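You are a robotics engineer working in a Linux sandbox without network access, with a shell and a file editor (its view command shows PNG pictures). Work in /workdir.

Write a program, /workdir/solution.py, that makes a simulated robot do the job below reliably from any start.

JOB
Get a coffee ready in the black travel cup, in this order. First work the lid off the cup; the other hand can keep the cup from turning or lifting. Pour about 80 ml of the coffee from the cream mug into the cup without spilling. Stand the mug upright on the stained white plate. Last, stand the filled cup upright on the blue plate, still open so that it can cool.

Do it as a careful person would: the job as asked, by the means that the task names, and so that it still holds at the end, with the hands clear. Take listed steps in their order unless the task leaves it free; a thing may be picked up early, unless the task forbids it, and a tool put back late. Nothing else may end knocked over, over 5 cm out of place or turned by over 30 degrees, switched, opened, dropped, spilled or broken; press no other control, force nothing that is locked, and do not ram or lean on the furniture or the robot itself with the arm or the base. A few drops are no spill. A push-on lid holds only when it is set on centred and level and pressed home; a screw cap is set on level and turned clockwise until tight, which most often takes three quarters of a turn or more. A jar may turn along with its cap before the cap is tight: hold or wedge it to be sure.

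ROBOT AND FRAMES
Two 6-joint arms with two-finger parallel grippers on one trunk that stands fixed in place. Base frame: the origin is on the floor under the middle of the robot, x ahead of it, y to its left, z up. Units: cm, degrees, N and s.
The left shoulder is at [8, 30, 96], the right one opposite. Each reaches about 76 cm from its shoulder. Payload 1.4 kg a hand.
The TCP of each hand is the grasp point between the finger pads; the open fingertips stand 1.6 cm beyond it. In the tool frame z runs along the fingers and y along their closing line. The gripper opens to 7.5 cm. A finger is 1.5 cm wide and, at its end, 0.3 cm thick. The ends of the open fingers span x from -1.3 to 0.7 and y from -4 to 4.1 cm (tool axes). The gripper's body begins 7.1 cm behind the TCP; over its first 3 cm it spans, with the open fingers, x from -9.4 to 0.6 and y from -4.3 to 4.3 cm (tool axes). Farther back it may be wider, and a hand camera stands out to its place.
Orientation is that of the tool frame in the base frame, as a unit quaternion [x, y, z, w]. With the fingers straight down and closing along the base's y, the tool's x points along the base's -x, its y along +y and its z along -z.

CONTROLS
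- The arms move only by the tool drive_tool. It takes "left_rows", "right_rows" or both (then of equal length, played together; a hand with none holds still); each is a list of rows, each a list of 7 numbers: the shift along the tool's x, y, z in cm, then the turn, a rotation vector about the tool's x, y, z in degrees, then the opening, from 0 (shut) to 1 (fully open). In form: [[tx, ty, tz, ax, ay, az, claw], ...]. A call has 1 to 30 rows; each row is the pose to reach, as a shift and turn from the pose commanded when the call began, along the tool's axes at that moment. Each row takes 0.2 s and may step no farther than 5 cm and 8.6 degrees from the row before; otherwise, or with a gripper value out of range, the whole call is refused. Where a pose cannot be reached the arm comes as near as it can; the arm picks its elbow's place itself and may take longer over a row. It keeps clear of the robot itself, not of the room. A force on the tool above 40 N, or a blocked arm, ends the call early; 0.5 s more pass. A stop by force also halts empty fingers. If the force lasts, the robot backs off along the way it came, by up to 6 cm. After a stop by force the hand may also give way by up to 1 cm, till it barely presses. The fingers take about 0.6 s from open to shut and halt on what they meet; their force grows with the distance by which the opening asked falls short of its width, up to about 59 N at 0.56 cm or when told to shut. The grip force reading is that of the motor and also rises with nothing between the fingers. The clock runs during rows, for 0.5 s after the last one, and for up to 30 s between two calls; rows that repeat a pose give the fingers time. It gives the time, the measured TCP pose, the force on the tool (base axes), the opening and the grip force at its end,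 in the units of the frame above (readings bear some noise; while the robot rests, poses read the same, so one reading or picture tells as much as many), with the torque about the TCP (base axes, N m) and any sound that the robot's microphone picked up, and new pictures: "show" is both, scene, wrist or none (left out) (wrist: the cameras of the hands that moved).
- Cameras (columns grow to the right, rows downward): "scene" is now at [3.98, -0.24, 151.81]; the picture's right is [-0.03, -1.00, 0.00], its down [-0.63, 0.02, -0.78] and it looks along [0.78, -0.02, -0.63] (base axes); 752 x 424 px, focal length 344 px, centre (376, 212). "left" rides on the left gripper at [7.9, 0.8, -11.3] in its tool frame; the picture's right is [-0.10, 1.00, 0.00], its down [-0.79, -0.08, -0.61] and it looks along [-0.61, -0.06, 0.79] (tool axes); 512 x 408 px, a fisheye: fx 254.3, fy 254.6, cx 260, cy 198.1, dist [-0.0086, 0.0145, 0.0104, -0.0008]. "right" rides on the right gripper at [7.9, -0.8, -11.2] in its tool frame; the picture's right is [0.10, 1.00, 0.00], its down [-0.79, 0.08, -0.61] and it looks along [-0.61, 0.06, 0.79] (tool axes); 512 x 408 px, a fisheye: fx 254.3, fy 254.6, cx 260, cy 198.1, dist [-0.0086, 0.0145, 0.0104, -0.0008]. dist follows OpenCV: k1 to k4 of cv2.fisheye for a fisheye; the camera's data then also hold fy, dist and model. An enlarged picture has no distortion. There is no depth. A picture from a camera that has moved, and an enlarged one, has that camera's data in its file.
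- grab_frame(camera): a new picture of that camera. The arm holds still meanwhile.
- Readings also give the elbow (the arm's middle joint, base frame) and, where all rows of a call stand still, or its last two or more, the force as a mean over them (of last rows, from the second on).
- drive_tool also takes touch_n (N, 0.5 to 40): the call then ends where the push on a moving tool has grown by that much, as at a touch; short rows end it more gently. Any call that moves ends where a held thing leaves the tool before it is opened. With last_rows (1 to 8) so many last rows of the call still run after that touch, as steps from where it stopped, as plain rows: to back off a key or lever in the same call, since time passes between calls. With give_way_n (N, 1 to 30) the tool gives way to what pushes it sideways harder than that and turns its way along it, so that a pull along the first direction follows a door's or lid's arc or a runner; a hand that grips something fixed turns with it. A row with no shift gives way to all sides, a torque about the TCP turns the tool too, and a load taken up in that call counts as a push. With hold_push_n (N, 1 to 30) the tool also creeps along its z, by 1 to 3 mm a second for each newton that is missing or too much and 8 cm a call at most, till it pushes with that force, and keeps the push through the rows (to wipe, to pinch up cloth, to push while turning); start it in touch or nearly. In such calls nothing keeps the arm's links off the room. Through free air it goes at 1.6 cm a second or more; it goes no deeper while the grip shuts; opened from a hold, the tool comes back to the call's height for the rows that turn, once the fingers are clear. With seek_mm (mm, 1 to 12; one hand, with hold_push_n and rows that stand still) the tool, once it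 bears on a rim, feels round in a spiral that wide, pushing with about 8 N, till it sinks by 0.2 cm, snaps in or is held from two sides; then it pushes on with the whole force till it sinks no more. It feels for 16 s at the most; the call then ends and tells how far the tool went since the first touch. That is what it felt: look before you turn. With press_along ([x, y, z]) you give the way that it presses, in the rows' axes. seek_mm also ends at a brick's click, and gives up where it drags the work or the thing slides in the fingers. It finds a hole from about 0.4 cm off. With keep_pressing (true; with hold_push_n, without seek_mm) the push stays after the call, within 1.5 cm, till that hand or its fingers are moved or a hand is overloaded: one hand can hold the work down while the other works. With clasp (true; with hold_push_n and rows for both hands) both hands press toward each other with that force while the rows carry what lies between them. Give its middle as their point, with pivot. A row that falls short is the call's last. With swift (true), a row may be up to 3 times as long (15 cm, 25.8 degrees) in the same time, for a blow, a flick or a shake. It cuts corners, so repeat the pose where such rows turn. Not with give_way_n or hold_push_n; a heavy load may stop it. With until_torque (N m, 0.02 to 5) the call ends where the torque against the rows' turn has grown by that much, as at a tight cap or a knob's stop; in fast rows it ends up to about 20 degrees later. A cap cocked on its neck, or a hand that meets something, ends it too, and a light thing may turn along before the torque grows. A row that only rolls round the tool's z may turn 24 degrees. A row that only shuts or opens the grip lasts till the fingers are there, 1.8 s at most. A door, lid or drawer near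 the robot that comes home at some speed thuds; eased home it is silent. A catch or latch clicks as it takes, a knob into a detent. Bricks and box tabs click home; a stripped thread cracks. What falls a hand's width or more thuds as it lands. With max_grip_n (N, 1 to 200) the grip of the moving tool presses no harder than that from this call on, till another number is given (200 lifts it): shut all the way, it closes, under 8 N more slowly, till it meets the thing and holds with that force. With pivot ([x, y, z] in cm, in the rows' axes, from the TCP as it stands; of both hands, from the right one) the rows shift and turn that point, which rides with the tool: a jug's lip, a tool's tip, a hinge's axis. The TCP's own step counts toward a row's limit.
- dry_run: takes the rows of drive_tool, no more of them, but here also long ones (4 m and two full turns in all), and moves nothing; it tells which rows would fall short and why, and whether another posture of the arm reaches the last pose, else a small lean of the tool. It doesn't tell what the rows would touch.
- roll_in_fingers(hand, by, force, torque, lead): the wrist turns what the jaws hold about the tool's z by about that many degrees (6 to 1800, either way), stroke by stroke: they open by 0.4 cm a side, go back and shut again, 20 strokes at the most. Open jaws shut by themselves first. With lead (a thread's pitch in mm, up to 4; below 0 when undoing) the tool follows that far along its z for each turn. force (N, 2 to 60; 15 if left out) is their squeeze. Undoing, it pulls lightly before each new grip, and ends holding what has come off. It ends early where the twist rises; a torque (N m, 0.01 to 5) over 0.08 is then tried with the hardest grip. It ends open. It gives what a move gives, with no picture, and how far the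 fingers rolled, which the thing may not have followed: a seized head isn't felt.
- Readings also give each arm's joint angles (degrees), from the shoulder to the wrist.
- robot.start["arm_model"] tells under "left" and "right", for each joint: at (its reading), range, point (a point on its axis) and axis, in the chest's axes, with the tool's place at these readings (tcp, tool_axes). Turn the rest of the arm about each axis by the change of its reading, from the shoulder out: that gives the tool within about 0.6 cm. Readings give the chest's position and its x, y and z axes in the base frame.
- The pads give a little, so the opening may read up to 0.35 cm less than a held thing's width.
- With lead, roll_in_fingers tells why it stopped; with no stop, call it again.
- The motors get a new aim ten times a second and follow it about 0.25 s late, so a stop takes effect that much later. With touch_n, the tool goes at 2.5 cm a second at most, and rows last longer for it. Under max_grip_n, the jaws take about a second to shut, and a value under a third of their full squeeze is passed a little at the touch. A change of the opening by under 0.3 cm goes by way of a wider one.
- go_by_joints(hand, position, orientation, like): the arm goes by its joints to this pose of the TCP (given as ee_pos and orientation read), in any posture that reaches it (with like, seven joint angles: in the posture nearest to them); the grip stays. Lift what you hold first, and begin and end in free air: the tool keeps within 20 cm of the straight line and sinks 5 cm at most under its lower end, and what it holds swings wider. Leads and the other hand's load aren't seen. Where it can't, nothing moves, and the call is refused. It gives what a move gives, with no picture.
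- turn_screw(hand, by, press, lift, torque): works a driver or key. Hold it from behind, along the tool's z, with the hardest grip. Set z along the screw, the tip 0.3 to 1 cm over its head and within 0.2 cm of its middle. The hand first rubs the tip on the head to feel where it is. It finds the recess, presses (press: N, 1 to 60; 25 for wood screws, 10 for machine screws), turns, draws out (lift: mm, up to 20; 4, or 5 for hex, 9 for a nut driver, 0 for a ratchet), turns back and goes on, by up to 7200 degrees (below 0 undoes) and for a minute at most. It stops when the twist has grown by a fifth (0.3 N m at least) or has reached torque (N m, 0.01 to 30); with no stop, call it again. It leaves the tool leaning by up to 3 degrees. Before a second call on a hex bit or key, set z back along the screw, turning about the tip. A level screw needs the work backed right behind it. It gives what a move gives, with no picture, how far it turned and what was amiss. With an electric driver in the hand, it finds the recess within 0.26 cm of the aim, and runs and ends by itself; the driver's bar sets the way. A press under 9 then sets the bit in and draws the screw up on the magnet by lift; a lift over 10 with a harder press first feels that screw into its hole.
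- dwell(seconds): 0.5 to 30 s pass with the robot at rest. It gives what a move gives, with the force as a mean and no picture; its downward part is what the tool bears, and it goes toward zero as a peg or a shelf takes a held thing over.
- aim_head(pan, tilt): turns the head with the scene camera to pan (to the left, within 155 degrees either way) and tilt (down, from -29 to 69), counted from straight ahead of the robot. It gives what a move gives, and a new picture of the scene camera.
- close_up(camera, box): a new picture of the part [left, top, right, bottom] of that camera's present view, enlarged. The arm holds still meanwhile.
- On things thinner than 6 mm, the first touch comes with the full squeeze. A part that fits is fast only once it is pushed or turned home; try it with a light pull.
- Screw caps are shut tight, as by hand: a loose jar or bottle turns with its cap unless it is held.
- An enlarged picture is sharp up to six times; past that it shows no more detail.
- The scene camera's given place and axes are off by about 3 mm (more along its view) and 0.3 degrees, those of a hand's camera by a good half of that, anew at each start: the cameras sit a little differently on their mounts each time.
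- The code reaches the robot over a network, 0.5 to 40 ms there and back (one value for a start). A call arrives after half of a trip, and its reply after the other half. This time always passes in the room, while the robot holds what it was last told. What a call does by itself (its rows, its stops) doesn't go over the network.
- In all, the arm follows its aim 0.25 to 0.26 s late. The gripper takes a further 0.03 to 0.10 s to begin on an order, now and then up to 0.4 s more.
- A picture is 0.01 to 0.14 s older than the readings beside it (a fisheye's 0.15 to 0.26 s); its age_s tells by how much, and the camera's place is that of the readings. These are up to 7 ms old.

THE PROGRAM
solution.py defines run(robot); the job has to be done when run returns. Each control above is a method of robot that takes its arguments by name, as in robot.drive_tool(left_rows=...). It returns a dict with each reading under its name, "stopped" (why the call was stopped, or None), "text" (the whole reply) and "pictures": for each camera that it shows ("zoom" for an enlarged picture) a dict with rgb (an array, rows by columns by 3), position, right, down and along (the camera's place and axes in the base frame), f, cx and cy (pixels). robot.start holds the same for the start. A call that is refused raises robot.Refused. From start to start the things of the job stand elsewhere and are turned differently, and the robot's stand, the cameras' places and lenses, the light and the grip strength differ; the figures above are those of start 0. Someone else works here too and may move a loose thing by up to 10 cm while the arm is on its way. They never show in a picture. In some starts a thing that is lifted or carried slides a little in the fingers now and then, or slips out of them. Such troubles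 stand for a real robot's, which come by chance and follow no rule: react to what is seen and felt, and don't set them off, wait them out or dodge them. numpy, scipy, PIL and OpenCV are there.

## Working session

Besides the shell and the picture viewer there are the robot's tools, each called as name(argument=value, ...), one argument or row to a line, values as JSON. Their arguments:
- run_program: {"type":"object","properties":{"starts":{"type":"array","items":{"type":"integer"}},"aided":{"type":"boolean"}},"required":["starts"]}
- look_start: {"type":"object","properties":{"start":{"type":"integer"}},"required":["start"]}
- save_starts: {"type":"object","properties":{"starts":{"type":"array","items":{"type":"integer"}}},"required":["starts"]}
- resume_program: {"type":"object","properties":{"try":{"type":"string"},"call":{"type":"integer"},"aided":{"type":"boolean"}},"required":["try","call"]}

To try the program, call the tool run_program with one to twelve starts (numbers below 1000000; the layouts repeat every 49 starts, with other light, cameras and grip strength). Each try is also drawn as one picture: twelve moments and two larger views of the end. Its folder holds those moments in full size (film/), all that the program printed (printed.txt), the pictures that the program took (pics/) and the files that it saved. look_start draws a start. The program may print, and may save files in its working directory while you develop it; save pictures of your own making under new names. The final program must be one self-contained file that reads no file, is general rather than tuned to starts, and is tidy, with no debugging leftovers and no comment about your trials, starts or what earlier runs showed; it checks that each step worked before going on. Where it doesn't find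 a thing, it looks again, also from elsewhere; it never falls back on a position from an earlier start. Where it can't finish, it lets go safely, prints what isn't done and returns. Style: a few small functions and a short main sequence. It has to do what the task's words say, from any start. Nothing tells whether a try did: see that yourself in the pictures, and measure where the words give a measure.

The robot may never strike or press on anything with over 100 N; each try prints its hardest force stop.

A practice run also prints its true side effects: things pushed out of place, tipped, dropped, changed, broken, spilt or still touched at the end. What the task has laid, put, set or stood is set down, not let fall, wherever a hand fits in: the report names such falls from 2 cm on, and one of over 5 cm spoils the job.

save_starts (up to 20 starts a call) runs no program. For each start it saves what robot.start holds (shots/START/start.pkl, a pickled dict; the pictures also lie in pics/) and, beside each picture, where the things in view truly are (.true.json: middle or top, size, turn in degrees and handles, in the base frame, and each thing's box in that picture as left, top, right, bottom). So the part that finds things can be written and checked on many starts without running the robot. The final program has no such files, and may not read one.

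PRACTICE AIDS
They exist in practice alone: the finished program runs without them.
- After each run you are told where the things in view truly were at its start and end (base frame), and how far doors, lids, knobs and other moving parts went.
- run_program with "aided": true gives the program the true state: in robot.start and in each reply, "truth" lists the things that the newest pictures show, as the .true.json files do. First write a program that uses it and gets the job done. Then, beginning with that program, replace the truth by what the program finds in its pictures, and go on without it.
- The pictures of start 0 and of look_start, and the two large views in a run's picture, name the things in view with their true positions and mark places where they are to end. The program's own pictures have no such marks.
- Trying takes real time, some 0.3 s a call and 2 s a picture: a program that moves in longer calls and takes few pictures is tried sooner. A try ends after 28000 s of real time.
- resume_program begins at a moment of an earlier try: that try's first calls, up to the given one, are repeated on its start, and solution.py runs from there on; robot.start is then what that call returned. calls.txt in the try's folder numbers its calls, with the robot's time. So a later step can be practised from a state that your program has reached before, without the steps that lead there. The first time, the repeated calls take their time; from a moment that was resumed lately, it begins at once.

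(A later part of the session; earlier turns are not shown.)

```bash
cd /workdir && cat src/3_arms.py src/4_plans.py
```

```text
# ---------------------------------------------------------------- arms

AXES = np.eye(3)[[2, 1, 1, 1, 2, 0]]
LINKS = [shift(2), shift(z=26.4) @ spin(y=-103.76), shift(25.22) @ spin(y=13.76), shift(7.4), shift(),
         spin(y=90) @ shift(4.44, 0, 16.6)]
LOWEST, HIGHEST = np.array([(-120, 120), (-70, 110), (26, 172), (-87.5, 87.5), (-86, 86), (-117.5, 117.5)]).T
STIFFNESS = np.radians([8000, 8000, 8000, 1000, 1000, 1000])  # N cm a degree
FRICTION = np.array([0.2, 0.55, 0.45, 0.4, 0.35, 0.3])  # degrees by which a moving joint trails its aim
SINKING = np.array([0, 1, 1, 1, 0, 0])  # the way in which a load turns each joint
PALM = np.array([(x, y, -8.6, 2.8) for x in (-2, -7) for y in (-2.3, 2.3)] + [
    (-4.4, 0, -13, 3.8), (-4.4, 0, -18, 4.5), (2.5, 0, -10, 1.6), (5.5, 0, -11, 1.6), (8.7, 0, -12.3, 2.1)])
HAND = np.vstack([PALM, [(x, sign * y, z, r) for sign in (-1, 1) for x, y, z, r in
                         [(-1.5, 4.2, -1.8, 1.4), (-1.4, 5.6, -5.8, 2), (-5.5, 5.6, -5.8, 2)]]])


def chain(side, q):
    """The frames of the six joints, and last that of the tool."""
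    frames = [shift(6, 30 * side, 96)]
    for axis, angle, link in zip(AXES, q, LINKS):
        frames.append(frames[-1] @ spin(*axis * angle) @ link)
    return np.array(frames)


def joints(side, poses):
    """The joint angles for one tool pose or an array of them."""
    x, y, z, _ = np.moveaxis(poses @ inv(LINKS[-1])[:, 3] - [6, 30 * side, 96, 0], -1, 0)
    pan, rows = np.arctan2(y, x), np.moveaxis(poses, (-2, -1), (0, 1))
    ahead, across = rows[0] * np.cos(pan) + rows[1] * np.sin(pan), rows[1] * np.cos(pan) - rows[0] * np.sin(pan)
    pitch = np.arctan2(-rows[2, 2], ahead[2])
    out, up = np.hypot(x, y) - 2 - 7.4 * np.cos(pitch), z + 7.4 * np.sin(pitch)
    bend = np.arccos(np.clip((out ** 2 + up ** 2 - 26.4 ** 2 - 25.22 ** 2) / (2 * 26.4 * 25.22), -1, 0.962))
    lean = np.arctan2(out, up) - np.arctan2(25.22 * np.sin(bend), 26.4 + 25.22 * np.cos(bend))
    q = pan, lean, bend, pitch - lean - bend, np.arcsin(np.clip(across[2], -1, 1)), np.arctan2(*across[:2])
    return np.degrees(np.stack(q, -1)) + [0, 0, 13.76, 76.24, 0, 0]


def balls_at(pose, balls):
    return np.c_[apply(pose, balls[:, :3]), balls[:, 3]]


def raised(side, q):
    """The posture with shoulder and elbow lifted until the hand passes over all that stands on the worktop."""
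    for angle in np.arange(0, 40, 0.5):
        high = np.clip(q - angle * np.array([0, 1, np.interp(q[2], (90, 140), (0, 1)), 0, 0, 0]), LOWEST, HIGHEST)
        if (balls_at(chain(side, high)[-1], HAND) @ [0, 0, 1, -1]).min() > COUNTER + 16:
            break
    return high


def paced(side, start, goals):
    """The goals with more between them where elbow or wrist is nearly straight: there the hand strays when hurried."""
    poses = np.array([start, *goals])
    strain = 1 / np.maximum(np.sin(np.radians(joints(side, poses)[:, [2, 4]] + [-13.76, 90])), 0.25)
    counts = 1 + np.int32(np.abs(np.diff(strain, axis=0)).max(1) / 0.1)
    return [pose for a, b, count in zip(poses, poses[1:], counts) for pose in line(a, b, np.inf, np.inf, count)]


class Arm:
    """goal: where the tool is meant to be. aim: what the soft joints are told in order to get it there.

    The two differ by the sag under the weight in the hand, by a push against friction and by a trim.
    """

    def __init__(self, rig, name, side):
        self.rig, self.name, self.side = rig, name, side
        self.claw, self.weight, self.weight_at, self.droop = 1.0, 0.0, np.zeros(3), 0.0
        self.move = self.grasp = self.load = self.way_out = None
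        self.camera_shifts = []
        self.regain()

    @property
    def pose(self):
        turn = Rotation.from_quat(self.rig.now[self.name + '_orientation']).as_rotvec(degrees=True)
        return shift(*self.rig.now[self.name + '_ee_pos']) @ spin(*turn)

    @property
    def width(self):
        return self.rig.now[self.name + '_gripper_width']

    @property
    def holding(self):
        return self.move is not None and self.move.hold.widths[0] < self.width < self.move.hold.widths[1]

    @property
    def carried(self):
        return self.goal @ inv(self.grasp)

    @property
    def laden(self):
        return self.weight > 3

    @property
    def sag(self):
        """How much lower than it is meant to the load may hang."""
        return self.droop / 6 + 0.5 * self.laden

    @property
    def lag(self):
        return joints(self.side, self.goal) - joints(self.side, self.pose)

    def regain(self):
        """Reckon afresh from where the tool has come to rest."""
        self.goal, self.weight = self.pose, self.weight * self.holding
        self.trim, self.push = np.zeros(6), SINKING * self.laden
        self.aim = self.aim_for(self.goal)

    def body(self):
        """Balls that fill the arm, the hand and the fingers."""
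        fingers = [(-0.2 - 0.4 * back, sign * (self.width / 2 + 0.2 + 0.24 * back), 1.4 - back, 0.45 + 0.25 * back)
                   for back in np.arange(0, 7.5, 0.6) for sign in (-1, 1)]
        bends = chain(self.side, joints(self.side, self.pose))[1:5, :3, 3]
        links = np.linspace(bends[:-1], bends[1:], 6, endpoint=False).reshape(-1, 3)
        return np.vstack([balls_at(self.pose, np.vstack([PALM, fingers])), np.c_[links, np.full(len(links), 5)]])

    def aim_for(self, goal, trim=0.0):
        """Take this pose as the goal and add this to the trim. Returns the aim that leads there."""
        q = joints(self.side, goal)
        self.push = np.clip(self.push + 10 * (q - joints(self.side, self.goal) + trim), -1, 1)
        self.goal, self.trim = goal, self.trim + trim
        frames = chain(self.side, q)[:6]
        axes = np.einsum('kij,kj->ki', frames[:, :3, :3], AXES)
        sag = self.weight * np.cross(axes, apply(goal, self.weight_at) - frames[:, :3, 3])[:, 2] / STIFFNESS
        q += sag + self.trim + self.push * FRICTION * (1 + self.weight / 10)
        return chain(self.side, np.clip(q, LOWEST, HIGHEST))[-1]

    def rows(self, aims):
        moves, self.aim = inv(self.aim) @ np.array(aims), aims[-1]
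        return {self.name + '_rows': [np.r_[move[:3, 3], turn_of(move), self.claw].tolist() for move in moves]}

    def follow(self, goals, weight=None, brisk=False):
        """Pass through the goals, one a row, while the weight that the arm allows for changes to the given one.

        An arm that ends far below its aim counts as blocked and is let sink, so a heavy load is left resting on the
        joints' friction. If it sinks all the same, the work goes on from there.
        """
        goals, aims = goals if brisk else paced(self.side, self.goal, goals), [self.aim]
        weights = np.linspace(self.weight, self.weight if weight is None else weight, len(goals) + 1)
        for goal, self.weight in zip(goals, weights[1:]):
            aims += line(aims[-1], self.aim_for(goal), 4.8, 8.5)
        if self.laden:
            self.push = SINKING
            aims += [aims[-1]] + [self.aim_for(self.goal)] * 3
        try:
            for k in range(1, len(aims), 30):
                self.rig.drive(**self.rows(aims[k:k + 30]))
        except Setback as stop:
            if not (self.laden and 'blocked' in str(stop) and apart(self.pose, goals[-1]) < 4):
                raise

    def glide(self, goal, step=1.2, weight=None):
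        self.follow(line(self.goal, goal, step, 4 * step, 1 if weight is None else 5), weight)

    def settle(self, tolerance=0.12):
        """Trim the aim until the tool reads its goal."""
        for _ in range(4):
            if np.abs((inv(self.goal) @ self.pose)[:3, 3] / [2, 1, 2]).max() < tolerance:
                return
            self.rig.drive(**self.rows([self.aim_for(self.goal, np.clip(0.8 * self.lag, -1.2, 1.2))] * 2))

    def relax(self):
        """Stop pushing: take the place where the tool is as its goal."""
        self.trim = np.zeros(6)
        self.glide(self.pose)

    def swing(self, *postures):
        self.trim, path = np.zeros(6), [joints(self.side, self.goal)]
        for q in postures:
            count = 2 + int(np.abs(q - path[-1]) @ [1.3, 1.3, 1, 1, 1, 1] / 5.8)
            path += list(np.linspace(path[-1], q, count)[1:])
        self.follow([chain(self.side, q)[-1] for q in path[1:]])

    def fly(self, q):
        """Take the empty hand up and across until it hovers over this posture."""
        self.swing(*[raised(self.side, p) for p in np.linspace(joints(self.side, self.goal), q, 7)])

    def park(self):
        """Take the hand out of the view. How far it rests from its goal there corrects the reckoning of the aim."""
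        q = np.array([45 * self.side, -12, 92, 75, 0, 0])
        if self.goal[2, 3] < COUNTER:
            self.glide(shift(z=COUNTER + 10 - self.goal[2, 3]) @ self.goal, 2.5)
        if np.abs(joints(self.side, self.goal) - q).max() > 5:
            self.fly(q)
            self.rig.call('dwell', seconds=0.5)
            self.aim = chain(self.side, joints(self.side, self.aim) - self.lag)[-1]

    def grip(self, claw, force=200):
        self.claw = claw
        self.rig.drive(**self.rows([self.aim] * 3), max_grip_n=force)


# ---------------------------------------------------------------- plans

LEFT, RIGHT = 1, -1
AROUND = range(-180, 180, 10)


def approaches(place, start, headings, dips, pad=shift()):
    """Ways to a grasp in the thing's frame, each as three tool poses: standing off, half way in, gripping.

    place: where the pads grip, and start: where they come from, both as (ahead, left, up) of the heading.
    """
    return np.array([[spin(z=heading) @ shift(*place + np.multiply(start, t)) @ spin(y=90 + dip) @ pad
                      for t in (1, 0.5, 0)] for dip in dips for heading in headings])


def pinches(start, dips):
    """Approaches to the mug's rim, clear of its handle."""
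    ways = np.vstack([approaches((0.15, y, min(9.9 - 0.025 * dip, 9.3)), start, AROUND, [dip])
                      for dip in dips for y in (-3.55, 3.55)])
    return ways[ways[:, 2, 0, 3] < 2]


# claw: the opening on the way in. force: of the grip, in N. widths: what the grip reads when it is right.
Hold = namedtuple('Hold', 'side claw force widths ways')
BY_WAIST = Hold(RIGHT, 1, 45, (5.2, 6.5), np.vstack([
    approaches((-0.2, 0, z), (-7, 0, 1.7), range(68, 118, 2), [dip], spin(z=180))
    for z, dip in ((4.7, 42), (5.1, 38), (4.4, 46), (4.9, 46), (5.4, 42), (5.3, 46))]))
BY_LID = Hold(LEFT, 1, 45, (6.6, 7.3),
              approaches((-0.4, 0, 9.8), (-6.5, 0, 0), range(-110, -25, 5), (25, 30, 20, 35, 15)))
BY_TOP = Hold(RIGHT, 1, 40, (5.5, 7.3), np.vstack([
    approaches((0, 0, 9.8), (-6.5, 0, 1), AROUND, [dip], shift(1.8 + 0.8 * deep, 0, 0.8 + deep))
    for dip, deep in ((40, 1.7), (35, 1.4), (45, 1.7), (30, 0.9), (25, 0.3), (20, 0), (15, 0))]))
BY_HANDLE = Hold(LEFT, 0.7, 200, (0.9, 2.1), np.vstack([
    approaches((-out, 0, z), (-5.5, 0, 1.5), [180], [dip])
    for out, z, dip in ((7.5, 3.8, 38), (7.5, 3.9, 43), (7.7, 4.2, 34), (8.0, 5.0, 30), (8.1, 5.4, 27))]))
BY_RIM = Hold(LEFT, 0.45, 200, (0.25, 1.6), pinches((-2, 0, 6), (50, 45, 55, 40, 35, 30, 25)))
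BY_FAR_RIM = BY_RIM._replace(ways=pinches((-4, 0, 4.5), (21, 17)))
POUR_YAWS = np.arange(95, 141, 5)
DETOURS = sorted((np.hypot(x, y) / 6 + z, x, y, z) for x, y, z in product(*[range(-18, 19, 6)] * 2, (0, 4, 11)))

# way: the approach in the room. start: the thing's pose once the fingers have shut. end: where it is to go.
Move = namedtuple('Move', 'name hold way start end')


def tipped(cup, yaw, tilt, near=0.0):
    """The pose of the mug when it is tipped toward the cup: beside it, or with near = 1 over its mouth."""
    short = (1 - near) * np.interp(tilt, (0, 40), (8.5, 6.2)) + near * 1.85
    above = np.interp(tilt, (0, 35, 45, 55, 68, 80, 95), (1.8, 3.8, 3.3, 2.6, 2.1, 1.7, 1.5))
    lip = shift(*cup[:3, 3]) @ spin(z=yaw + max(0, 42 - tilt)) @ shift(0, -short, 10 + above)
    return lip @ spin(x=-tilt) @ shift(*-MUG_LIP)


def turned(poses, yaws):
    return (np.reshape(poses, (-1, 1, 4, 4)) @ [spin(z=yaw) for yaw in yaws]).reshape(-1, 4, 4)


def less(scores, cost):
    return scores / (1 + cost)


class Room:
    """The worktop's front edge and the poses of the things on it."""

    def __init__(self, edge, poses):
        self.edge, self.poses = edge, poses

    def without(self, *names):
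        return Room(self.edge, {name: pose for name, pose in self.poses.items() if name not in names})

    def having(self, **poses):
        return Room(self.edge, {**self.poses, **poses})

    def to_plate(self, pose):
        return min((apart(pose, plate) for name, plate in self.poses.items() if 'plate' in name), default=np.inf)

    def resting(self, name, pose):
        """The pose of a thing that stands upright at this place, on the worktop or on a plate."""
        height = PLATE_WELL * (self.without(name).to_plate(pose) < 8)
        return standing(*pose[:2, 3], yaw_of(pose) if name == 'mug' else 0, height)

    def over_rims(self, pose, sag):
        """The pose of a carried thing, raised if it is near a plate."""
        height = np.interp(self.to_plate(pose), (15.5, 22), (4.1 + sag, 0))
        return shift(z=max(0, COUNTER + height - pose[2, 3])) @ pose

    def gap(self, poses, balls, worktop=True):
        """How far the balls stay from everything, for each of the poses that they ride on."""
        x, y, z = np.moveaxis(np.float32(poses[..., :3, :3] @ balls[:, :3].T + poses[..., :3, 3:]), -2, 0)
        gap = np.hypot(np.maximum(self.edge + FREE_DEPTH + 6 - x, 0), np.maximum(z - COUNTER - 8, 0))
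        if worktop:
            gap = np.minimum(gap, 0.4 + np.hypot(np.maximum(self.edge - 1 - x, 0), np.maximum(z - COUNTER, 0)))
        for name, pose in self.poses.items():
            for out, radius, height in THINGS[name].posts:
                px, py, top = apply(pose, [out, 0, height])
                beside = np.hypot(x - px, y - py) - radius
                gap = np.minimum(gap, np.hypot(np.maximum(beside, 0), np.maximum(z - top, 0)))
        return (gap - balls[:, 3]).min(-1)

    def ease(self, side, ways):
        """1 for a way of tool poses with plenty of reach and room, falling to 0 and below for one without."""
        q = joints(side, ways)
        slack, bend = np.minimum(q - LOWEST, HIGHEST - q).min(-1), (q[..., 2] - 30) / 34
        space = np.interp(self.gap(ways, HAND), (-1, 0.6, 1.4, 3), (-1, 0, 0.15, 1))
        return np.min([(slack - 2) / 12, bend * abs(bend), space], (0, -1))

    def spots(self, name, ys, yaws=(0,), margin=2):
        """Free places for a thing on the front part of the worktop."""
        xs = self.edge + np.arange(THINGS[name].posts[0][1] + 1.5, FREE_DEPTH - 5, 2)
        spots = turned([standing(x, y) for x in xs for y in ys], yaws)
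        return spots[self.without(name).gap(spots, THINGS[name].balls, False) > margin]

    def route(self, side, name, grasp, start, end, sag=0.0):
        """The least risky poses of a held thing from start to end, or None, and their risk.

        A detour adds a little to the risk; more is added by height and by the hand's passing close to anything.
        """
        room, middle, best = self.without(name), line(start, end, np.inf, np.inf, 2)[0], (np.inf, None)
        for risk, x, y, z in DETOURS:
            if risk >= best[0] or x < min(0, self.edge + 4 - middle[0, 3]):
                continue
            path = [start]
            for corner in (shift(z=z) @ start, shift(x, y, z) @ middle, shift(z=z) @ end, end):
                path += line(path[-1], corner, 2, 5, 0)
            path = np.array([room.over_rims(pose, sag) for pose in path])
            gaps = room.gap(path, THINGS[name].balls, False)
            limit = min(0, room.ease(side, path[[0, -1]] @ grasp) - 0.1)
            if room.ease(side, path @ grasp) > limit and gaps.min() > min(1.5, gaps[0] - 0.2, gaps[-1] - 0.2):
                best = min(best, (risk + 15 * np.exp(-room.gap(path @ grasp, HAND).min()), path), key=itemgetter(0))
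        return best

    def grasps(self, name, hold):
        """The workable grasps of a thing with their ease. A handle that is gripped askew swings into line."""
        found, by_handle = [], hold.ways is BY_HANDLE.ways
        for skew in range(-32, 33, 8) if by_handle else [0]:
            start = self.poses[name] @ shift(6.8) @ spin(z=skew) @ shift(-6.8)
            cost = (skew / 10) ** 2 + by_handle * np.arange(len(hold.ways)) ** 2 / 10
            ease = less(self.without(name).ease(hold.side, start @ hold.ways), cost)
            if not skew or self.without(name).gap(start, THINGS[name].balls, False) > 1:
                found += [(e, Move(name, hold, start @ way, start, None)) for e, way in zip(ease, hold.ways) if e > 0]
        return found

    def easiest(self, name, hold):
        grasps = self.grasps(name, hold)
        if not grasps:
            raise Setback(f'the {name} is out of reach')
        return max(grasps, key=lambda grasp: grasp[0])[1]

    def best_end(self, grasps, ends, worth=1.0):
        """The best move from one of the grasps to one of the end poses, or None."""
        options = []
        for ease, move in grasps if len(ends) else []:
            out, _, grasp = inv(move.start) @ move.way
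            turn = np.arccos(np.clip(ends[:, :3, 0] @ move.start[:3, 0], -1, 1))
            scores = self.without(move.name).ease(move.hold.side, ends[:, None] @ [out, HOVER @ grasp, grasp])
            scores = less(np.minimum(scores, ease) * worth, turn / 15)
            options.append((scores.max(), move._replace(end=ends[scores.argmax()]), grasp))
        best = 0, None
        for score, move, grasp in sorted(options, key=itemgetter(0), reverse=True)[:8]:
            if score > 1.25 * best[0]:
                risk, _ = self.route(move.hold.side, move.name, grasp, HOVER @ move.start, HOVER @ move.end)
                best = max(best, (less(score, risk / 5), move), key=itemgetter(0))
        return best[1]

    def transfer(self, name, holds, ends, worth=1.0):
        move = self.best_end([grasp for hold in holds for grasp in self.grasps(name, hold)], ends, worth)
        turn = abs(yaw_of(inv(move.start) @ move.end)) if move and name == 'mug' else 0
        return move if move and (apart(move.start, move.end) > 2.4 or turn > 15) else None


def on_plate(room, plate):
    """Poses in which a thing stands on this plate, with their worth: its middle is best."""
    places = [shift(-short, 0, PLATE_WELL) @ room.poses[plate] for short in (0, 1.8)]
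    return turned(places, AROUND), np.repeat([1, 0.15], len(AROUND))


def opening_ease(room, cups):
    """For each place of the cup, the ease of each pair of a hold on its waist and a grasp of its lid."""
    hold, pull = (room.without('cup').ease(by.side, cups[:, None, None] @ by.ways) for by in (BY_WAIST, BY_LID))
    between = np.degrees(np.arccos(np.clip(-BY_WAIST.ways[:, 0, :3, 1] @ BY_LID.ways[:, 0, :3, 1].T, -1, 1)))
    knuckles = BY_WAIST.ways[:, 2, 2] @ [0, 0, -5.5, 1]
    fingers = (between - 141) / 16 - np.maximum(knuckles - 8.4, 0)[:, None]
    return np.minimum(np.minimum(hold[:, :, None], pull[:, None]), fingers)


def pouring_ease(room, cups, grasp=BY_HANDLE.ways[0, 2]):
    """For each place of the cup, the ease of pouring from each side. The head has to see into the mug."""
    ways = np.array([[tipped(shift(), yaw, tilt) @ grasp for tilt in (0, 35, 55, 75, 92)] for yaw in POUR_YAWS])
    aside = np.abs(POUR_YAWS - 108 - np.degrees(np.arctan2(cups[:, 1, 3:], cups[:, 0, 3:] - 4)))
    ease = room.without('mug', 'cup').ease(LEFT, cups[:, None, None] @ ways)
    return less(np.minimum(ease, (27 - aside) / 8), aside / 100)


def working_ease(room, cups, shut):
    """How well each place of the cup serves for what is still to be done with it."""
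    ease = pouring_ease(room, cups).max(1)
    return np.minimum(ease, opening_ease(room, cups).max((1, 2))) if shut else ease


def stations(room, shut):
    """Places to work on the cup, with their worth: its own, unless others are clearly better."""
    cup = room.poses['cup'][None]
    own = working_ease(room, cup, shut)
    if own[0] < 0.5:
        spots = room.spots('cup', np.arange(-24, 12, 1.5))
        worth = less(working_ease(room, spots, shut), norm((spots - cup)[:, :2, 3], axis=1) / 200)
        better = worth > max(1.6 * own[0], 0)
        if better.any():
            return spots[better], worth[better]
    return cup[own > 0], own[own > 0]


def mug_move(room, shut):
    """A move that leaves the mug out of the way, with its handle toward the left hand."""
    cups, worth = stations(room.without('mug'), shut)
    if not len(cups):
        return None
    cup = cups[worth.argmax()]
    later, spots = room.having(cup=cup).without('mug'), room.spots('mug', range(-4, 36, 3), range(110, 200, 15))
    askew = turned(spots, (-12, 0, 12))[:, None] @ BY_HANDLE.ways[0]
    worth = np.minimum(np.maximum(later.ease(LEFT, askew), -0.5).reshape(-1, 3).mean(1),
                       (later.gap(spots, THINGS['mug'].balls, False) - 2) / 2)
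    spots, worth = spots[worth > 0], worth[worth > 0]
    if shut:
        worth = worth * [opening_ease(later.having(mug=spot), cup[None]).max() for spot in spots]
    worth = less(worth, norm(spots[:, :2, 3] - room.poses['mug'][:2, 3], axis=1) / 150)
    return room.transfer('mug', [BY_HANDLE, BY_RIM], spots[worth > 0], worth[worth > 0])


def mug_turn(room):
    """A move of either hand that brings the mug's handle part of the way toward the left hand."""
    def awkward(mug):
        return abs(wrap(yaw_of(mug) - 155)) + 12 * max(apart(mug, shift(8, 30)) - 56, 0)

    spots = room.spots('mug', range(-4, 36, 4), range(-180, 180, 20))
    gain = awkward(room.poses['mug']) - np.array([awkward(spot) for spot in spots])
    worth = np.clip(gain / 150, 0, 1) * np.clip(room.without('mug').gap(spots, THINGS['mug'].balls, False) / 6, 0, 1)
    holds = [hold._replace(side=side) for hold in (BY_HANDLE, BY_RIM) for side in (LEFT, RIGHT)]
    ends = spots[gain > 25], worth[gain > 25]
    return room.transfer('mug', holds, *ends) or room.transfer('mug', [BY_FAR_RIM], *ends)


def preparation(room, shut):
    """A move that makes the cup easier to open and to fill, or None."""
    cups, worth = stations(room, shut)
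    handy = max((ease for ease, _ in room.grasps('mug', BY_HANDLE)), default=0)
    hindered = worth.max(initial=0) < 0.4 * stations(room.without('mug'), shut)[1].max(initial=0)
    move = mug_move(room, shut) if handy < 0.25 or hindered else None
    if not move and handy < 0.06:
        move = mug_turn(room)
    if not move and len(cups) and apart(cups[0], room.poses['cup']):
        ends = turned(cups, range(-40, 41, 20))
        move = room.transfer('cup', [BY_TOP], ends, np.repeat(worth, 5)) or mug_move(room, shut)
    return move


def lid_room(room, spots):
    """1 for places where the lid is well out of the way of all that follows, falling to 0 for those where it is not."""
    cup, mug, white, blue = itemgetter('cup', 'mug', 'white plate', 'blue plate')(room.poses)
    beside = tipped(cup, POUR_YAWS[pouring_ease(room, cup[None]).argmax()], 0)
    lanes = np.vstack([np.linspace(a, b, 16) for a, b in ((beside, mug), (beside, white), (cup, blue))])
    aside = norm(spots[:, None, :2, 3] - lanes[:, :2, 3], axis=-1)
    to_handle, depth = room.easiest('mug', BY_HANDLE).way, spots[:, 0, 3] - room.edge
    to_hand = np.array([Room(np.inf, {'lid': spot}).gap(to_handle, HAND).min() for spot in spots])
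    space = np.min([room.gap(spots, THINGS['lid'].balls, False), 2 * (depth - 3), 2 * (FREE_DEPTH - 6 - depth),
                    2 * aside[:, 0] - 17, 3 * to_hand - 5], 0)
    return np.clip(space / 5, 0, 1) * np.interp(aside.min(1), (5, 9), (0.1, 1))


def lid_place(room, grasp):
    """A pose in which the lid can be laid on the worktop. It may lean, so that the hand's camera stays clear."""
    heading = yaw_of(grasp @ spin(y=-90))
    spots = room.spots('lid', np.arange(-24, room.poses['white plate'][1, 3] + 18, 1.5), range(-70, 31, 20), 1)
    leans = np.array([0, 8, 16, 24, 32])
    ends = spots[:, None] @ [shift(z=3.55 * np.sin(np.radians(a))) @ spin(y=a) @ spin(z=-heading) for a in leans]
    ease = room.ease(LEFT, np.stack([ends, HOVER @ ends, shift(-5, 0, 4) @ ends], 2) @ grasp)
    far = norm(spots[:, :2, 3] - room.poses['cup'][:2, 3], axis=1)
    scores = less(np.maximum(ease, 0) * lid_room(room, spots)[:, None], (leans / 35) ** 2 + (far[:, None] / 28) ** 2)
    if not scores.size or scores.max() <= 0:
        raise Setback('there is no free place for the lid')
    return ends[np.unravel_index(scores.argmax(), scores.shape)]
```

```bash
cd /workdir && cat src/6_rig.py src/7_steps.py
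```

```text
# ---------------------------------------------------------------- the robot

class Rig:
    """The robot with its latest readings and what it knows of the room."""

    def __init__(self, robot):
        self.robot, self.now = robot, dict(robot.start)
        self.arms = {LEFT: Arm(self, 'left', LEFT), RIGHT: Arm(self, 'right', RIGHT)}
        self.room, self.wide = Room(None, {}), None
        self.shapes = {name: thing.shapes[0] for name, thing in THINGS.items()}
        self.volumes, self.misses, self.doubted = [], [], {}

    @property
    def shut(self):
        return self.shapes['cup'] is SHUT_CUP

    @property
    def poured(self):
        return self.volumes[0] - self.volumes[-1] if self.volumes else 0.0

    def call(self, control, **arguments):
        try:
            reply = getattr(self.robot, control)(**arguments)
        except self.robot.Refused as refusal:
            raise Setback(refusal) from refusal
        self.now.update(reply)
        return reply

    def drive(self, **arguments):
        reply = self.call('drive_tool', **arguments)
        if reply['stopped']:
            self.call('dwell', seconds=1.5)
            for arm in self.arms.values():
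                if arm.name + '_rows' in arguments:
                    arm.regain()
            raise Setback(reply['stopped'])
        return reply

    def zoom(self, point, half):
        """An enlarged picture of the scene that reaches this far above and below the point."""
        size = np.array(self.wide['rgb'].shape[1::-1])
        reach = size / size[1] * half * self.wide['f'] / ((point - self.wide['position']) @ self.wide['along'])
        middle = np.clip(project(self.wide, point), reach, size - reach)
        box = np.r_[middle - reach, middle + reach].round().astype(int).tolist()
        return self.call('close_up', camera='scene', box=box)['pictures']['zoom']

    def portrait(self, name, pose):
        return self.zoom(middle(self.shapes[name], pose), max(9, THINGS[name].posts[0][1] + 2))

    def covers(self, name):
        """Balls that fill whatever may hide this thing."""
        poses = {arm.move.name: arm.carried for arm in self.arms.values() if arm.move}
        poses.update(self.room.without('lid').poses)
        things = [balls_at(pose, THINGS[other].balls) for other, pose in poses.items() if other != name]
        return np.vstack([arm.body() for arm in self.arms.values()] + things)

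    def match(self, name, guess):
        """Look closely whether the thing stands about here, and if so note its place."""
        guess, balls = self.room.resting(name, guess), self.covers(name)
        pic = self.portrait(name, guess)
        shapes = [self.shapes[name]] if self.volumes else THINGS[name].shapes
        pose, share, shape = max(((*fit(pic, shape, guess, balls, 36), shape) for shape in shapes), key=itemgetter(1))
        if share > 0.43:
            pose = with_handle(pic, pose, balls, self.misses) if name == 'mug' else pose
            self.room.poses[name], self.shapes[name] = self.room.resting(name, pose), shape
        return share > 0.43

    def find(self, name):
        if name in self.room.poses and self.match(name, self.room.poses[name]):
            return True
        places = scan(self.wide, self.shapes[name], self.room.edge, self.covers(name))
        return any(self.match(name, place) for place in places)

    def survey(self):
        """Take the arms out of the view and find everything, turning the head if need be."""
        for arm in self.arms.values():
            arm.park()
        missing = [name for name in THINGS if name != 'lid']
        for pan, tilt in (0, 46), (22, 44), (-22, 44), (0, 58):
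            self.wide = self.call('aim_head', pan=pan, tilt=tilt)['pictures']['scene']
            self.room.edge = self.room.edge or worktop_edge(self.wide)
            missing = [name for name in missing if not self.find(name)]
            if not missing:
                return self.shut or self.find('lid')
        raise Setback(f'the {missing[0]} is not in sight')

    def confirm(self, *names):
        """Make sure that these things still stand where they stood, as far as that can be told past the arms."""
        for name in names:
            shape, known, balls = self.shapes[name], self.room.poses[name], self.covers(name)
            points = outline(self.wide, shape, known)[0]
            wrongly_doubted = name in self.doubted and apart(self.doubted[name], known) < 0.8
            if hidden(self.wide, points, balls).mean() < 0.55 and not wrongly_doubted:
                pic = self.portrait(name, known)
                pose, share = fit(pic, shape, known, balls, 9)
                if share < 0.36 or norm(np.cross((pose - known)[:3, 3], unit(known[:3, 3] - pic['position']))) > 1:
                    self.doubted[name] = known
                    raise Setback(f'the {name} is no longer where it was')

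    def hand_picture(self, arm):
        """A picture of the hand's camera, once the arm has come to rest, with the camera's place corrected."""
        self.call('dwell', seconds=1)
        pic = self.call('grab_frame', camera=arm.name)['pictures'][arm.name]
        offset = camera_shift(pic, arm.pose, arm.width) if arm.claw else None
        arm.camera_shifts += [] if offset is None else [offset]
        pic['position'] = pic['position'] + arm.pose[:3, 1] * np.median(arm.camera_shifts or [0])
        return pic

    def sight(self, arm, name, expected):
        """The thing's pose by the hand's camera, and so with the same error as the arm's readings."""
        pic, shape, balls = self.hand_picture(arm), self.shapes[name], self.covers(name)
        fits = [fit(pic, shape, expected, balls, span, (2, 2, 2, 5), farther)
                for span, farther in [(9, 0), *product([45], (-0.12, -0.06, 0, 0.06, 0.12))]]
        pose, share = max(fits, key=lambda f: f[1] - 0.02 * norm(middle(shape, f[0]) - middle(shape, expected)))
        if share < 0.45:
            raise Setback(f'the {name} is not where the hand expects it')
        return pose

    def hang(self, arm):
        """How far the pads have slid on what they hold, and by how many degrees it has swung down between them."""
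        def droop(pose):
            return turn_of(inv(arm.pose) @ pose @ inv(arm.load))[1]

        pic, shape, balls = self.hand_picture(arm), self.shapes[arm.move.name], self.covers(arm.move.name)
        guesses = [arm.pose @ PAD @ spin(y=angle) @ inv(PAD) @ arm.load @ shift(z=-drop)
                   for drop in (0, 1.5, 3, 4.5) for angle in ((0, 10, 20, 30, 40) if shape is MUG else [0])]
        fits = [fit(pic, shape, guess, balls, 12, (1, 0.7, 1, 5)) for guess in guesses]
        pose, share = max(fits, key=lambda f: f[1] - 0.004 * abs(droop(f[0])))
        if share < 0.55:
            return np.zeros(3), arm.droop
        return ((inv(pose) @ arm.pose - inv(arm.load)) @ PAD)[:3, 3], max(0, droop(pose))


# ---------------------------------------------------------------- handling

def eased(side, way, tilt):
    """The approach with as much of its tilt taken back as the arm needs to stay clear of full stretch."""
    ways = np.array([about(way[2, :3, 3], -part * tilt) @ way for part in np.linspace(0, 1, 6)])
    return ways[np.minimum(joints(side, ways[:, 1:])[..., 2].min(1), 43).argmax()]


def take(rig, move):
    """Close in on a thing under the hand's own camera, and grip it."""
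    arm, known = rig.arms[move.hold.side], rig.room.poses[move.name]
    arm.claw, seen, way = move.hold.claw, known, move.way
    arm.fly(joints(arm.side, way[0]))
    rig.confirm('cup', 'mug')
    arm.swing(joints(arm.side, way[0]))
    for look in range(4):
        seen, before = rig.sight(arm, move.name, seen), way
        way = eased(arm.side, seen @ inv(known) @ move.way, turn_of(seen @ inv(known)))
        arm.way_out, last = way[0], look == 3 or look > 0 and norm((way - before)[2, :3, 3]) < 0.7
        arm.glide(way[2 if last else 1], 0.8)
        arm.settle()
        if last:
            break
    arm.grip(0, move.hold.force)
    arm.move, arm.load = move, inv(arm.goal) @ seen @ inv(known) @ move.start
    stray = (seen - known)[:2, 3]
    arm.grasp = inv(shift(*stray - np.clip(stray, -1.5, 1.5)) @ move.start) @ arm.goal
    arm.weight_at = apply(arm.load, [0, 0, 4])
    if not arm.holding:
        rig.misses += [known] * (move.name == 'mug')
        raise Setback(f'the fingers have missed the {move.name}')


def sits_firmly(rig, arm):
    """Check that the thing is still held, and allow for any slide. Returns whether it sits as it did."""
    if not arm.holding:
        raise Setback(f'the {arm.move.name} has slipped out of the fingers')
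    may_slide = any(arm.move.hold.ways is hold.ways for hold in (BY_HANDLE, BY_TOP))
    slid, arm.droop = rig.hang(arm) if may_slide else (np.zeros(3), 0.0)
    if norm(slid) > 1.4:
        arm.grasp, arm.load = shift(*slid) @ arm.grasp, arm.load @ shift(*-slid)
    return norm(slid) < 2 and arm.droop < 14


def check_grip(rig, arm):
    if not sits_firmly(rig, arm):
        raise Setback(f'the {arm.move.name} hangs too loosely in the fingers')


def lift(rig, arm):
    """Raise the thing just off the worktop, where it comes to no harm if it slips."""
    name = arm.move.name
    rig.room, arm.trim = rig.room.without(name), np.zeros(6)
    arm.glide(HOVER @ arm.goal, 0.5, THINGS[name].weight + rig.poured / (100 if name == 'cup' else -100))


def course(rig, arm, end):
    """The poses that take what the hand holds to just over this one."""
    _, path = rig.room.route(arm.side, arm.move.name, inv(arm.load), arm.carried, HOVER @ end, arm.sag)
    if path is None:
        raise Setback(f'there is no free way for the {arm.move.name}')
    return np.array([*line(arm.carried, path[0], 1, 4, 0), *path])


def carry(rig, arm, end):
    """Follow the course. Check the grip before it crosses a rim, and the things near the end before and after."""
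    check_grip(rig, arm)
    path = course(rig, arm, end)
    near = [name for name, pose in rig.room.without('lid').poses.items() if apart(pose, end) < 17]
    rim = np.argmax([rig.room.to_plate(pose) < 15 for pose in path])
    if rim:
        arm.follow(path[:rim] @ arm.grasp)
        check_grip(rig, arm)
    rig.confirm(*near)
    arm.follow(path[rim:] @ arm.grasp)
    rig.confirm(*near)


def release(rig, arm):
    """Open the fingers and draw them back the way they came. If the thing has fallen, they rise clear of it first."""
    if arm.move:
        fallen = not arm.holding and arm.move.name not in rig.room.poses
        arm.glide(shift(z=3 * fallen) @ arm.goal, weight=0)
        arm.relax()
        arm.way_out = arm.goal @ inv(arm.move.way[2]) @ arm.move.way[0]
        arm.grip(arm.move.hold.claw)
        arm.move = None
    if arm.way_out is not None:
        way_out, arm.way_out = arm.way_out, None
        arm.glide(way_out)


def put(rig, arm, end):
    """Lower what the hand holds till it bears on its support, and let go."""
    sits_firmly(rig, arm)
    if arm.carried[2, 3] > end[2, 3]:
        arm.glide(end @ arm.grasp, 0.6)
    arm.glide(shift(z=-0.8) @ end @ arm.grasp, 0.3, 0)
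    rig.room.poses[arm.move.name] = rig.room.resting(arm.move.name, end)
    release(rig, arm)


def perform(rig, move):
    arm = rig.arms[move.hold.side]
    take(rig, move)
    lift(rig, arm)
    carry(rig, arm, move.end)
    put(rig, arm, move.end)


def put_away(rig, arm):
    """Stand a carried mug or cup down on the spot if that is free, else where it came from. The lid has its place."""
    name, end = arm.move.name, standing(*arm.carried[:2, 3], yaw_of(arm.carried))
    free = rig.room.gap(shift(z=-2) @ end, THINGS[name].balls, False) > 0.5 and end[0, 3] > rig.room.edge + 5
    if name == 'lid' or not free:
        end = arm.move.start
        if apart(end, arm.carried) > 2:
            arm.follow(course(rig, arm, end) @ arm.grasp)
    put(rig, arm, end)


def let_go(rig):
    """Take the hands away, and put down whatever they still carry."""
    carrying = [arm for arm in rig.arms.values() if arm.holding and arm.move.name not in rig.room.poses]
    free = [arm for arm in rig.arms.values() if arm not in carrying]
    for arm in free:
        release(rig, arm)
    for arm in free:
        arm.park()
    for arm in carrying:
        put_away(rig, arm)


# ---------------------------------------------------------------- the job

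def prepare(rig):
    """Move the cup and the mug, if need be, to where the hands can work on them."""
    for _ in range(5):
        move = preparation(rig.room, rig.shut)
        if not move:
            return
        perform(rig, move)
        rig.survey()


def tug(rig, *goals):
    """Move both hands at once. Returns whether the lid was heard to pop."""
    rows = {}
    for arm, goal in zip(rig.arms.values(), goals):
        rows.update(arm.rows([arm.aim_for(pose) for pose in line(arm.goal, goal, np.inf, np.inf, 4)]))
    return 'pop' in rig.drive(**rows)['text']


def pull_apart(rig):
    """Rock the lid upward and push the cup down, a little at a time, till they have parted.

    Should the cup slide up through the fingers instead, its taper shows in their opening, and it is lowered again.
    """
    left, right = rig.arms.values()
    seat, rest, width, gap = left.goal, right.goal, right.width, (left.pose - right.pose)[2, 3]
    height, popped, slid = 0.0, False, 0.0
    try:
        for rock in (4, -4) * 6:
            height += 2 if popped else 0.8
            lean = about(seat[:3, 3], unit(seat[:3, 2] * [1, 1, 0]) * (0 if popped else rock))
            popped |= tug(rig, shift(z=height) @ lean @ seat, shift(z=0 if popped else -0.8) @ right.goal)
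            slid = np.clip((width - right.width) / CUP_TAPER, 0, 2)
            if not left.holding or slid > 1.2 and not popped:
                break
            if (left.pose - right.pose)[2, 3] - gap - slid > 2.5:
                return
        raise Setback('the lid does not come off')
    except Setback:
        if not right.holding:
            release(rig, right)
        if left.holding:
            left.glide(seat)
        raise
    finally:
        if right.holding:
            right.glide(shift(z=-slid) @ rest)


def open_cup(rig):
    prepare(rig)
    left, cup = rig.arms[LEFT], rig.room.poses['cup']
    ease = opening_ease(rig.room, cup[None])[0]
    if ease.max() <= 0:
        raise Setback('the hands have no room to open the cup')
    waist, top = np.unravel_index(ease.argmax(), ease.shape)
    place = lid_place(rig.room, inv(LID_SEAT) @ BY_LID.ways[top, 2])
    take(rig, Move('cup', BY_WAIST, cup @ BY_WAIST.ways[waist], cup, None))
    take(rig, Move('cup', BY_LID, cup @ BY_LID.ways[top], cup, None))
    pull_apart(rig)
    way_out = shift(z=4) @ cup @ BY_LID.ways[top, ::-1] @ left.load @ left.grasp
    left.move, left.droop = left.move._replace(name='lid', start=place), 0.0
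    left.load, left.grasp, rig.room = left.load @ LID_SEAT, inv(LID_SEAT) @ left.grasp, rig.room.without('lid')
    left.follow(way_out)
    let_go(rig)


def aim_lip(rig, arm, yaw, tilt):
    """Tip the mug beside the cup, not so far that it runs, and see where it is and what it holds.

    Returns how far its lip was off the aim, and the millilitres.
    """
    arm.glide(tipped(rig.room.poses['cup'], yaw, tilt) @ arm.grasp, 0.7)
    rig.call('dwell', seconds=1.5)
    target = arm.carried
    mug, volume = gauge(rig.zoom(apply(target, MUG_LIP), 10), target)
    arm.grasp = inv(mug) @ arm.pose
    return norm(apply(mug, MUG_LIP) - apply(target, MUG_LIP)), volume


def pour_once(rig, arm, yaw, ready):
    """Bring the lip over the cup, tip out what is missing and draw back, all in one movement."""
    tilts = stroke(ready, rig.volumes[-1], PORTION - rig.poured)
    ramp = [(ready, near) for near in (0.06, 0.2, 0.4, 0.6, 0.8, 0.94, 1)]
    rows = ramp + [(tilt, 1) for tilt in tilts] + ramp[::-2] + [(ready, 0)]
    first, *rest = [tipped(rig.room.poses['cup'], yaw, *row) @ arm.grasp for row in rows]
    rig.volumes.append(remainder(rig.volumes[-1], tilts))
    arm.follow(line(arm.goal, first, 1.4, 5) + rest, THINGS['mug'].weight - rig.poured / 100, brisk=True)


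def fill(rig, arm, yaw):
    """Pour, measuring the coffee in the mug before and after, and top up if too little has run."""
    aim_lip(rig, arm, yaw, 38)
    readings = [aim_lip(rig, arm, yaw, 48)[1]]
    for ready in 52, 59, 59, 59:
        rig.volumes.append(readings[0])
        for look in range(4):
            miss, volume = aim_lip(rig, arm, yaw, ready)
            readings.append(volume)
            rig.volumes[-1] = np.median(readings)
            if look and rig.poured >= ENOUGH:
                return
            if look and miss < 0.6:
                break
        if miss > 1.5:
            raise Setback("the mug's lip does not come to rest where it should")
        rig.confirm('cup')
        pour_once(rig, arm, yaw, ready)
        readings = rig.volumes[-1:]


def pour(rig):
    """Fill the cup and, with the same grasp if that reaches, stand the mug on its plate."""
    prepare(rig)
    arm, cup, move = rig.arms[LEFT], rig.room.poses['cup'], rig.room.easiest('mug', BY_HANDLE)
    ease = pouring_ease(rig.room, cup[None], inv(move.start) @ move.way[2])[0]
    if ease.max() <= 0:
        raise Setback('the hand has no room to pour')
    take(rig, move)
    yaw, grasp = POUR_YAWS[ease.argmax()], arm.grasp @ arm.load
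    lift(rig, arm)
    carry(rig, arm, inv(HOVER) @ tipped(cup, yaw, 0))
    check_grip(rig, arm)
    try:
        fill(rig, arm, yaw)
    finally:
        if arm.holding:
            arm.glide(shift(z=1) @ tipped(cup, yaw, 42) @ arm.grasp)
            arm.grasp = grasp @ inv(arm.load)
            arm.glide(rig.room.over_rims(shift(z=1) @ tipped(cup, yaw, 0), arm.sag) @ arm.grasp)
    move = rig.room.best_end([(1, move)], *on_plate(rig.room, 'white plate'))
    if move:
        carry(rig, arm, move.end)
        put(rig, arm, move.end)


def served(rig, name, plate):
    return apart(rig.room.poses[name], rig.room.poses[plate]) < 3


def serve(rig, name, plate, *holds):
    move = rig.room.transfer(name, holds, *on_plate(rig.room, plate))
    if not move:
        raise Setback(f'the {name} or the {plate} is out of reach')
    perform(rig, move)


Step = namedtuple('Step', 'words done do')
JOB = [
    Step('take the lid off the cup', lambda rig: not rig.shut, open_cup),
    Step('pour the coffee', lambda rig: rig.poured >= ENOUGH, pour),
    Step('stand the mug on the white plate', lambda rig: served(rig, 'mug', 'white plate'),
         lambda rig: serve(rig, 'mug', 'white plate', BY_HANDLE, BY_RIM)),
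    Step('stand the cup on the blue plate', lambda rig: served(rig, 'cup', 'blue plate'),
         lambda rig: serve(rig, 'cup', 'blue plate', BY_TOP)),
]


def run(robot):
    """Look, do the first step that is not done, and look again. A setback that keeps recurring ends the work."""
    rig, steps, setbacks = Rig(robot), JOB, Counter()
    for spare in range(16, -4, -1):
        try:
            let_go(rig)
            if spare < 0 or max(setbacks.values(), default=0) > 4:
                break
            rig.survey()
            steps = [step for step in JOB if not step.done(rig)]
            if not steps or not spare:
                break
            steps[0].do(rig)
        except (Setback, ValueError, cv2.error) as setback:
            print(f'Setback: {setback}.')
            setbacks[str(setback)] += 1
    print(f'About {rig.poured:.0f} ml poured.', *[f'Not done: {step.words}.' for step in steps])
```

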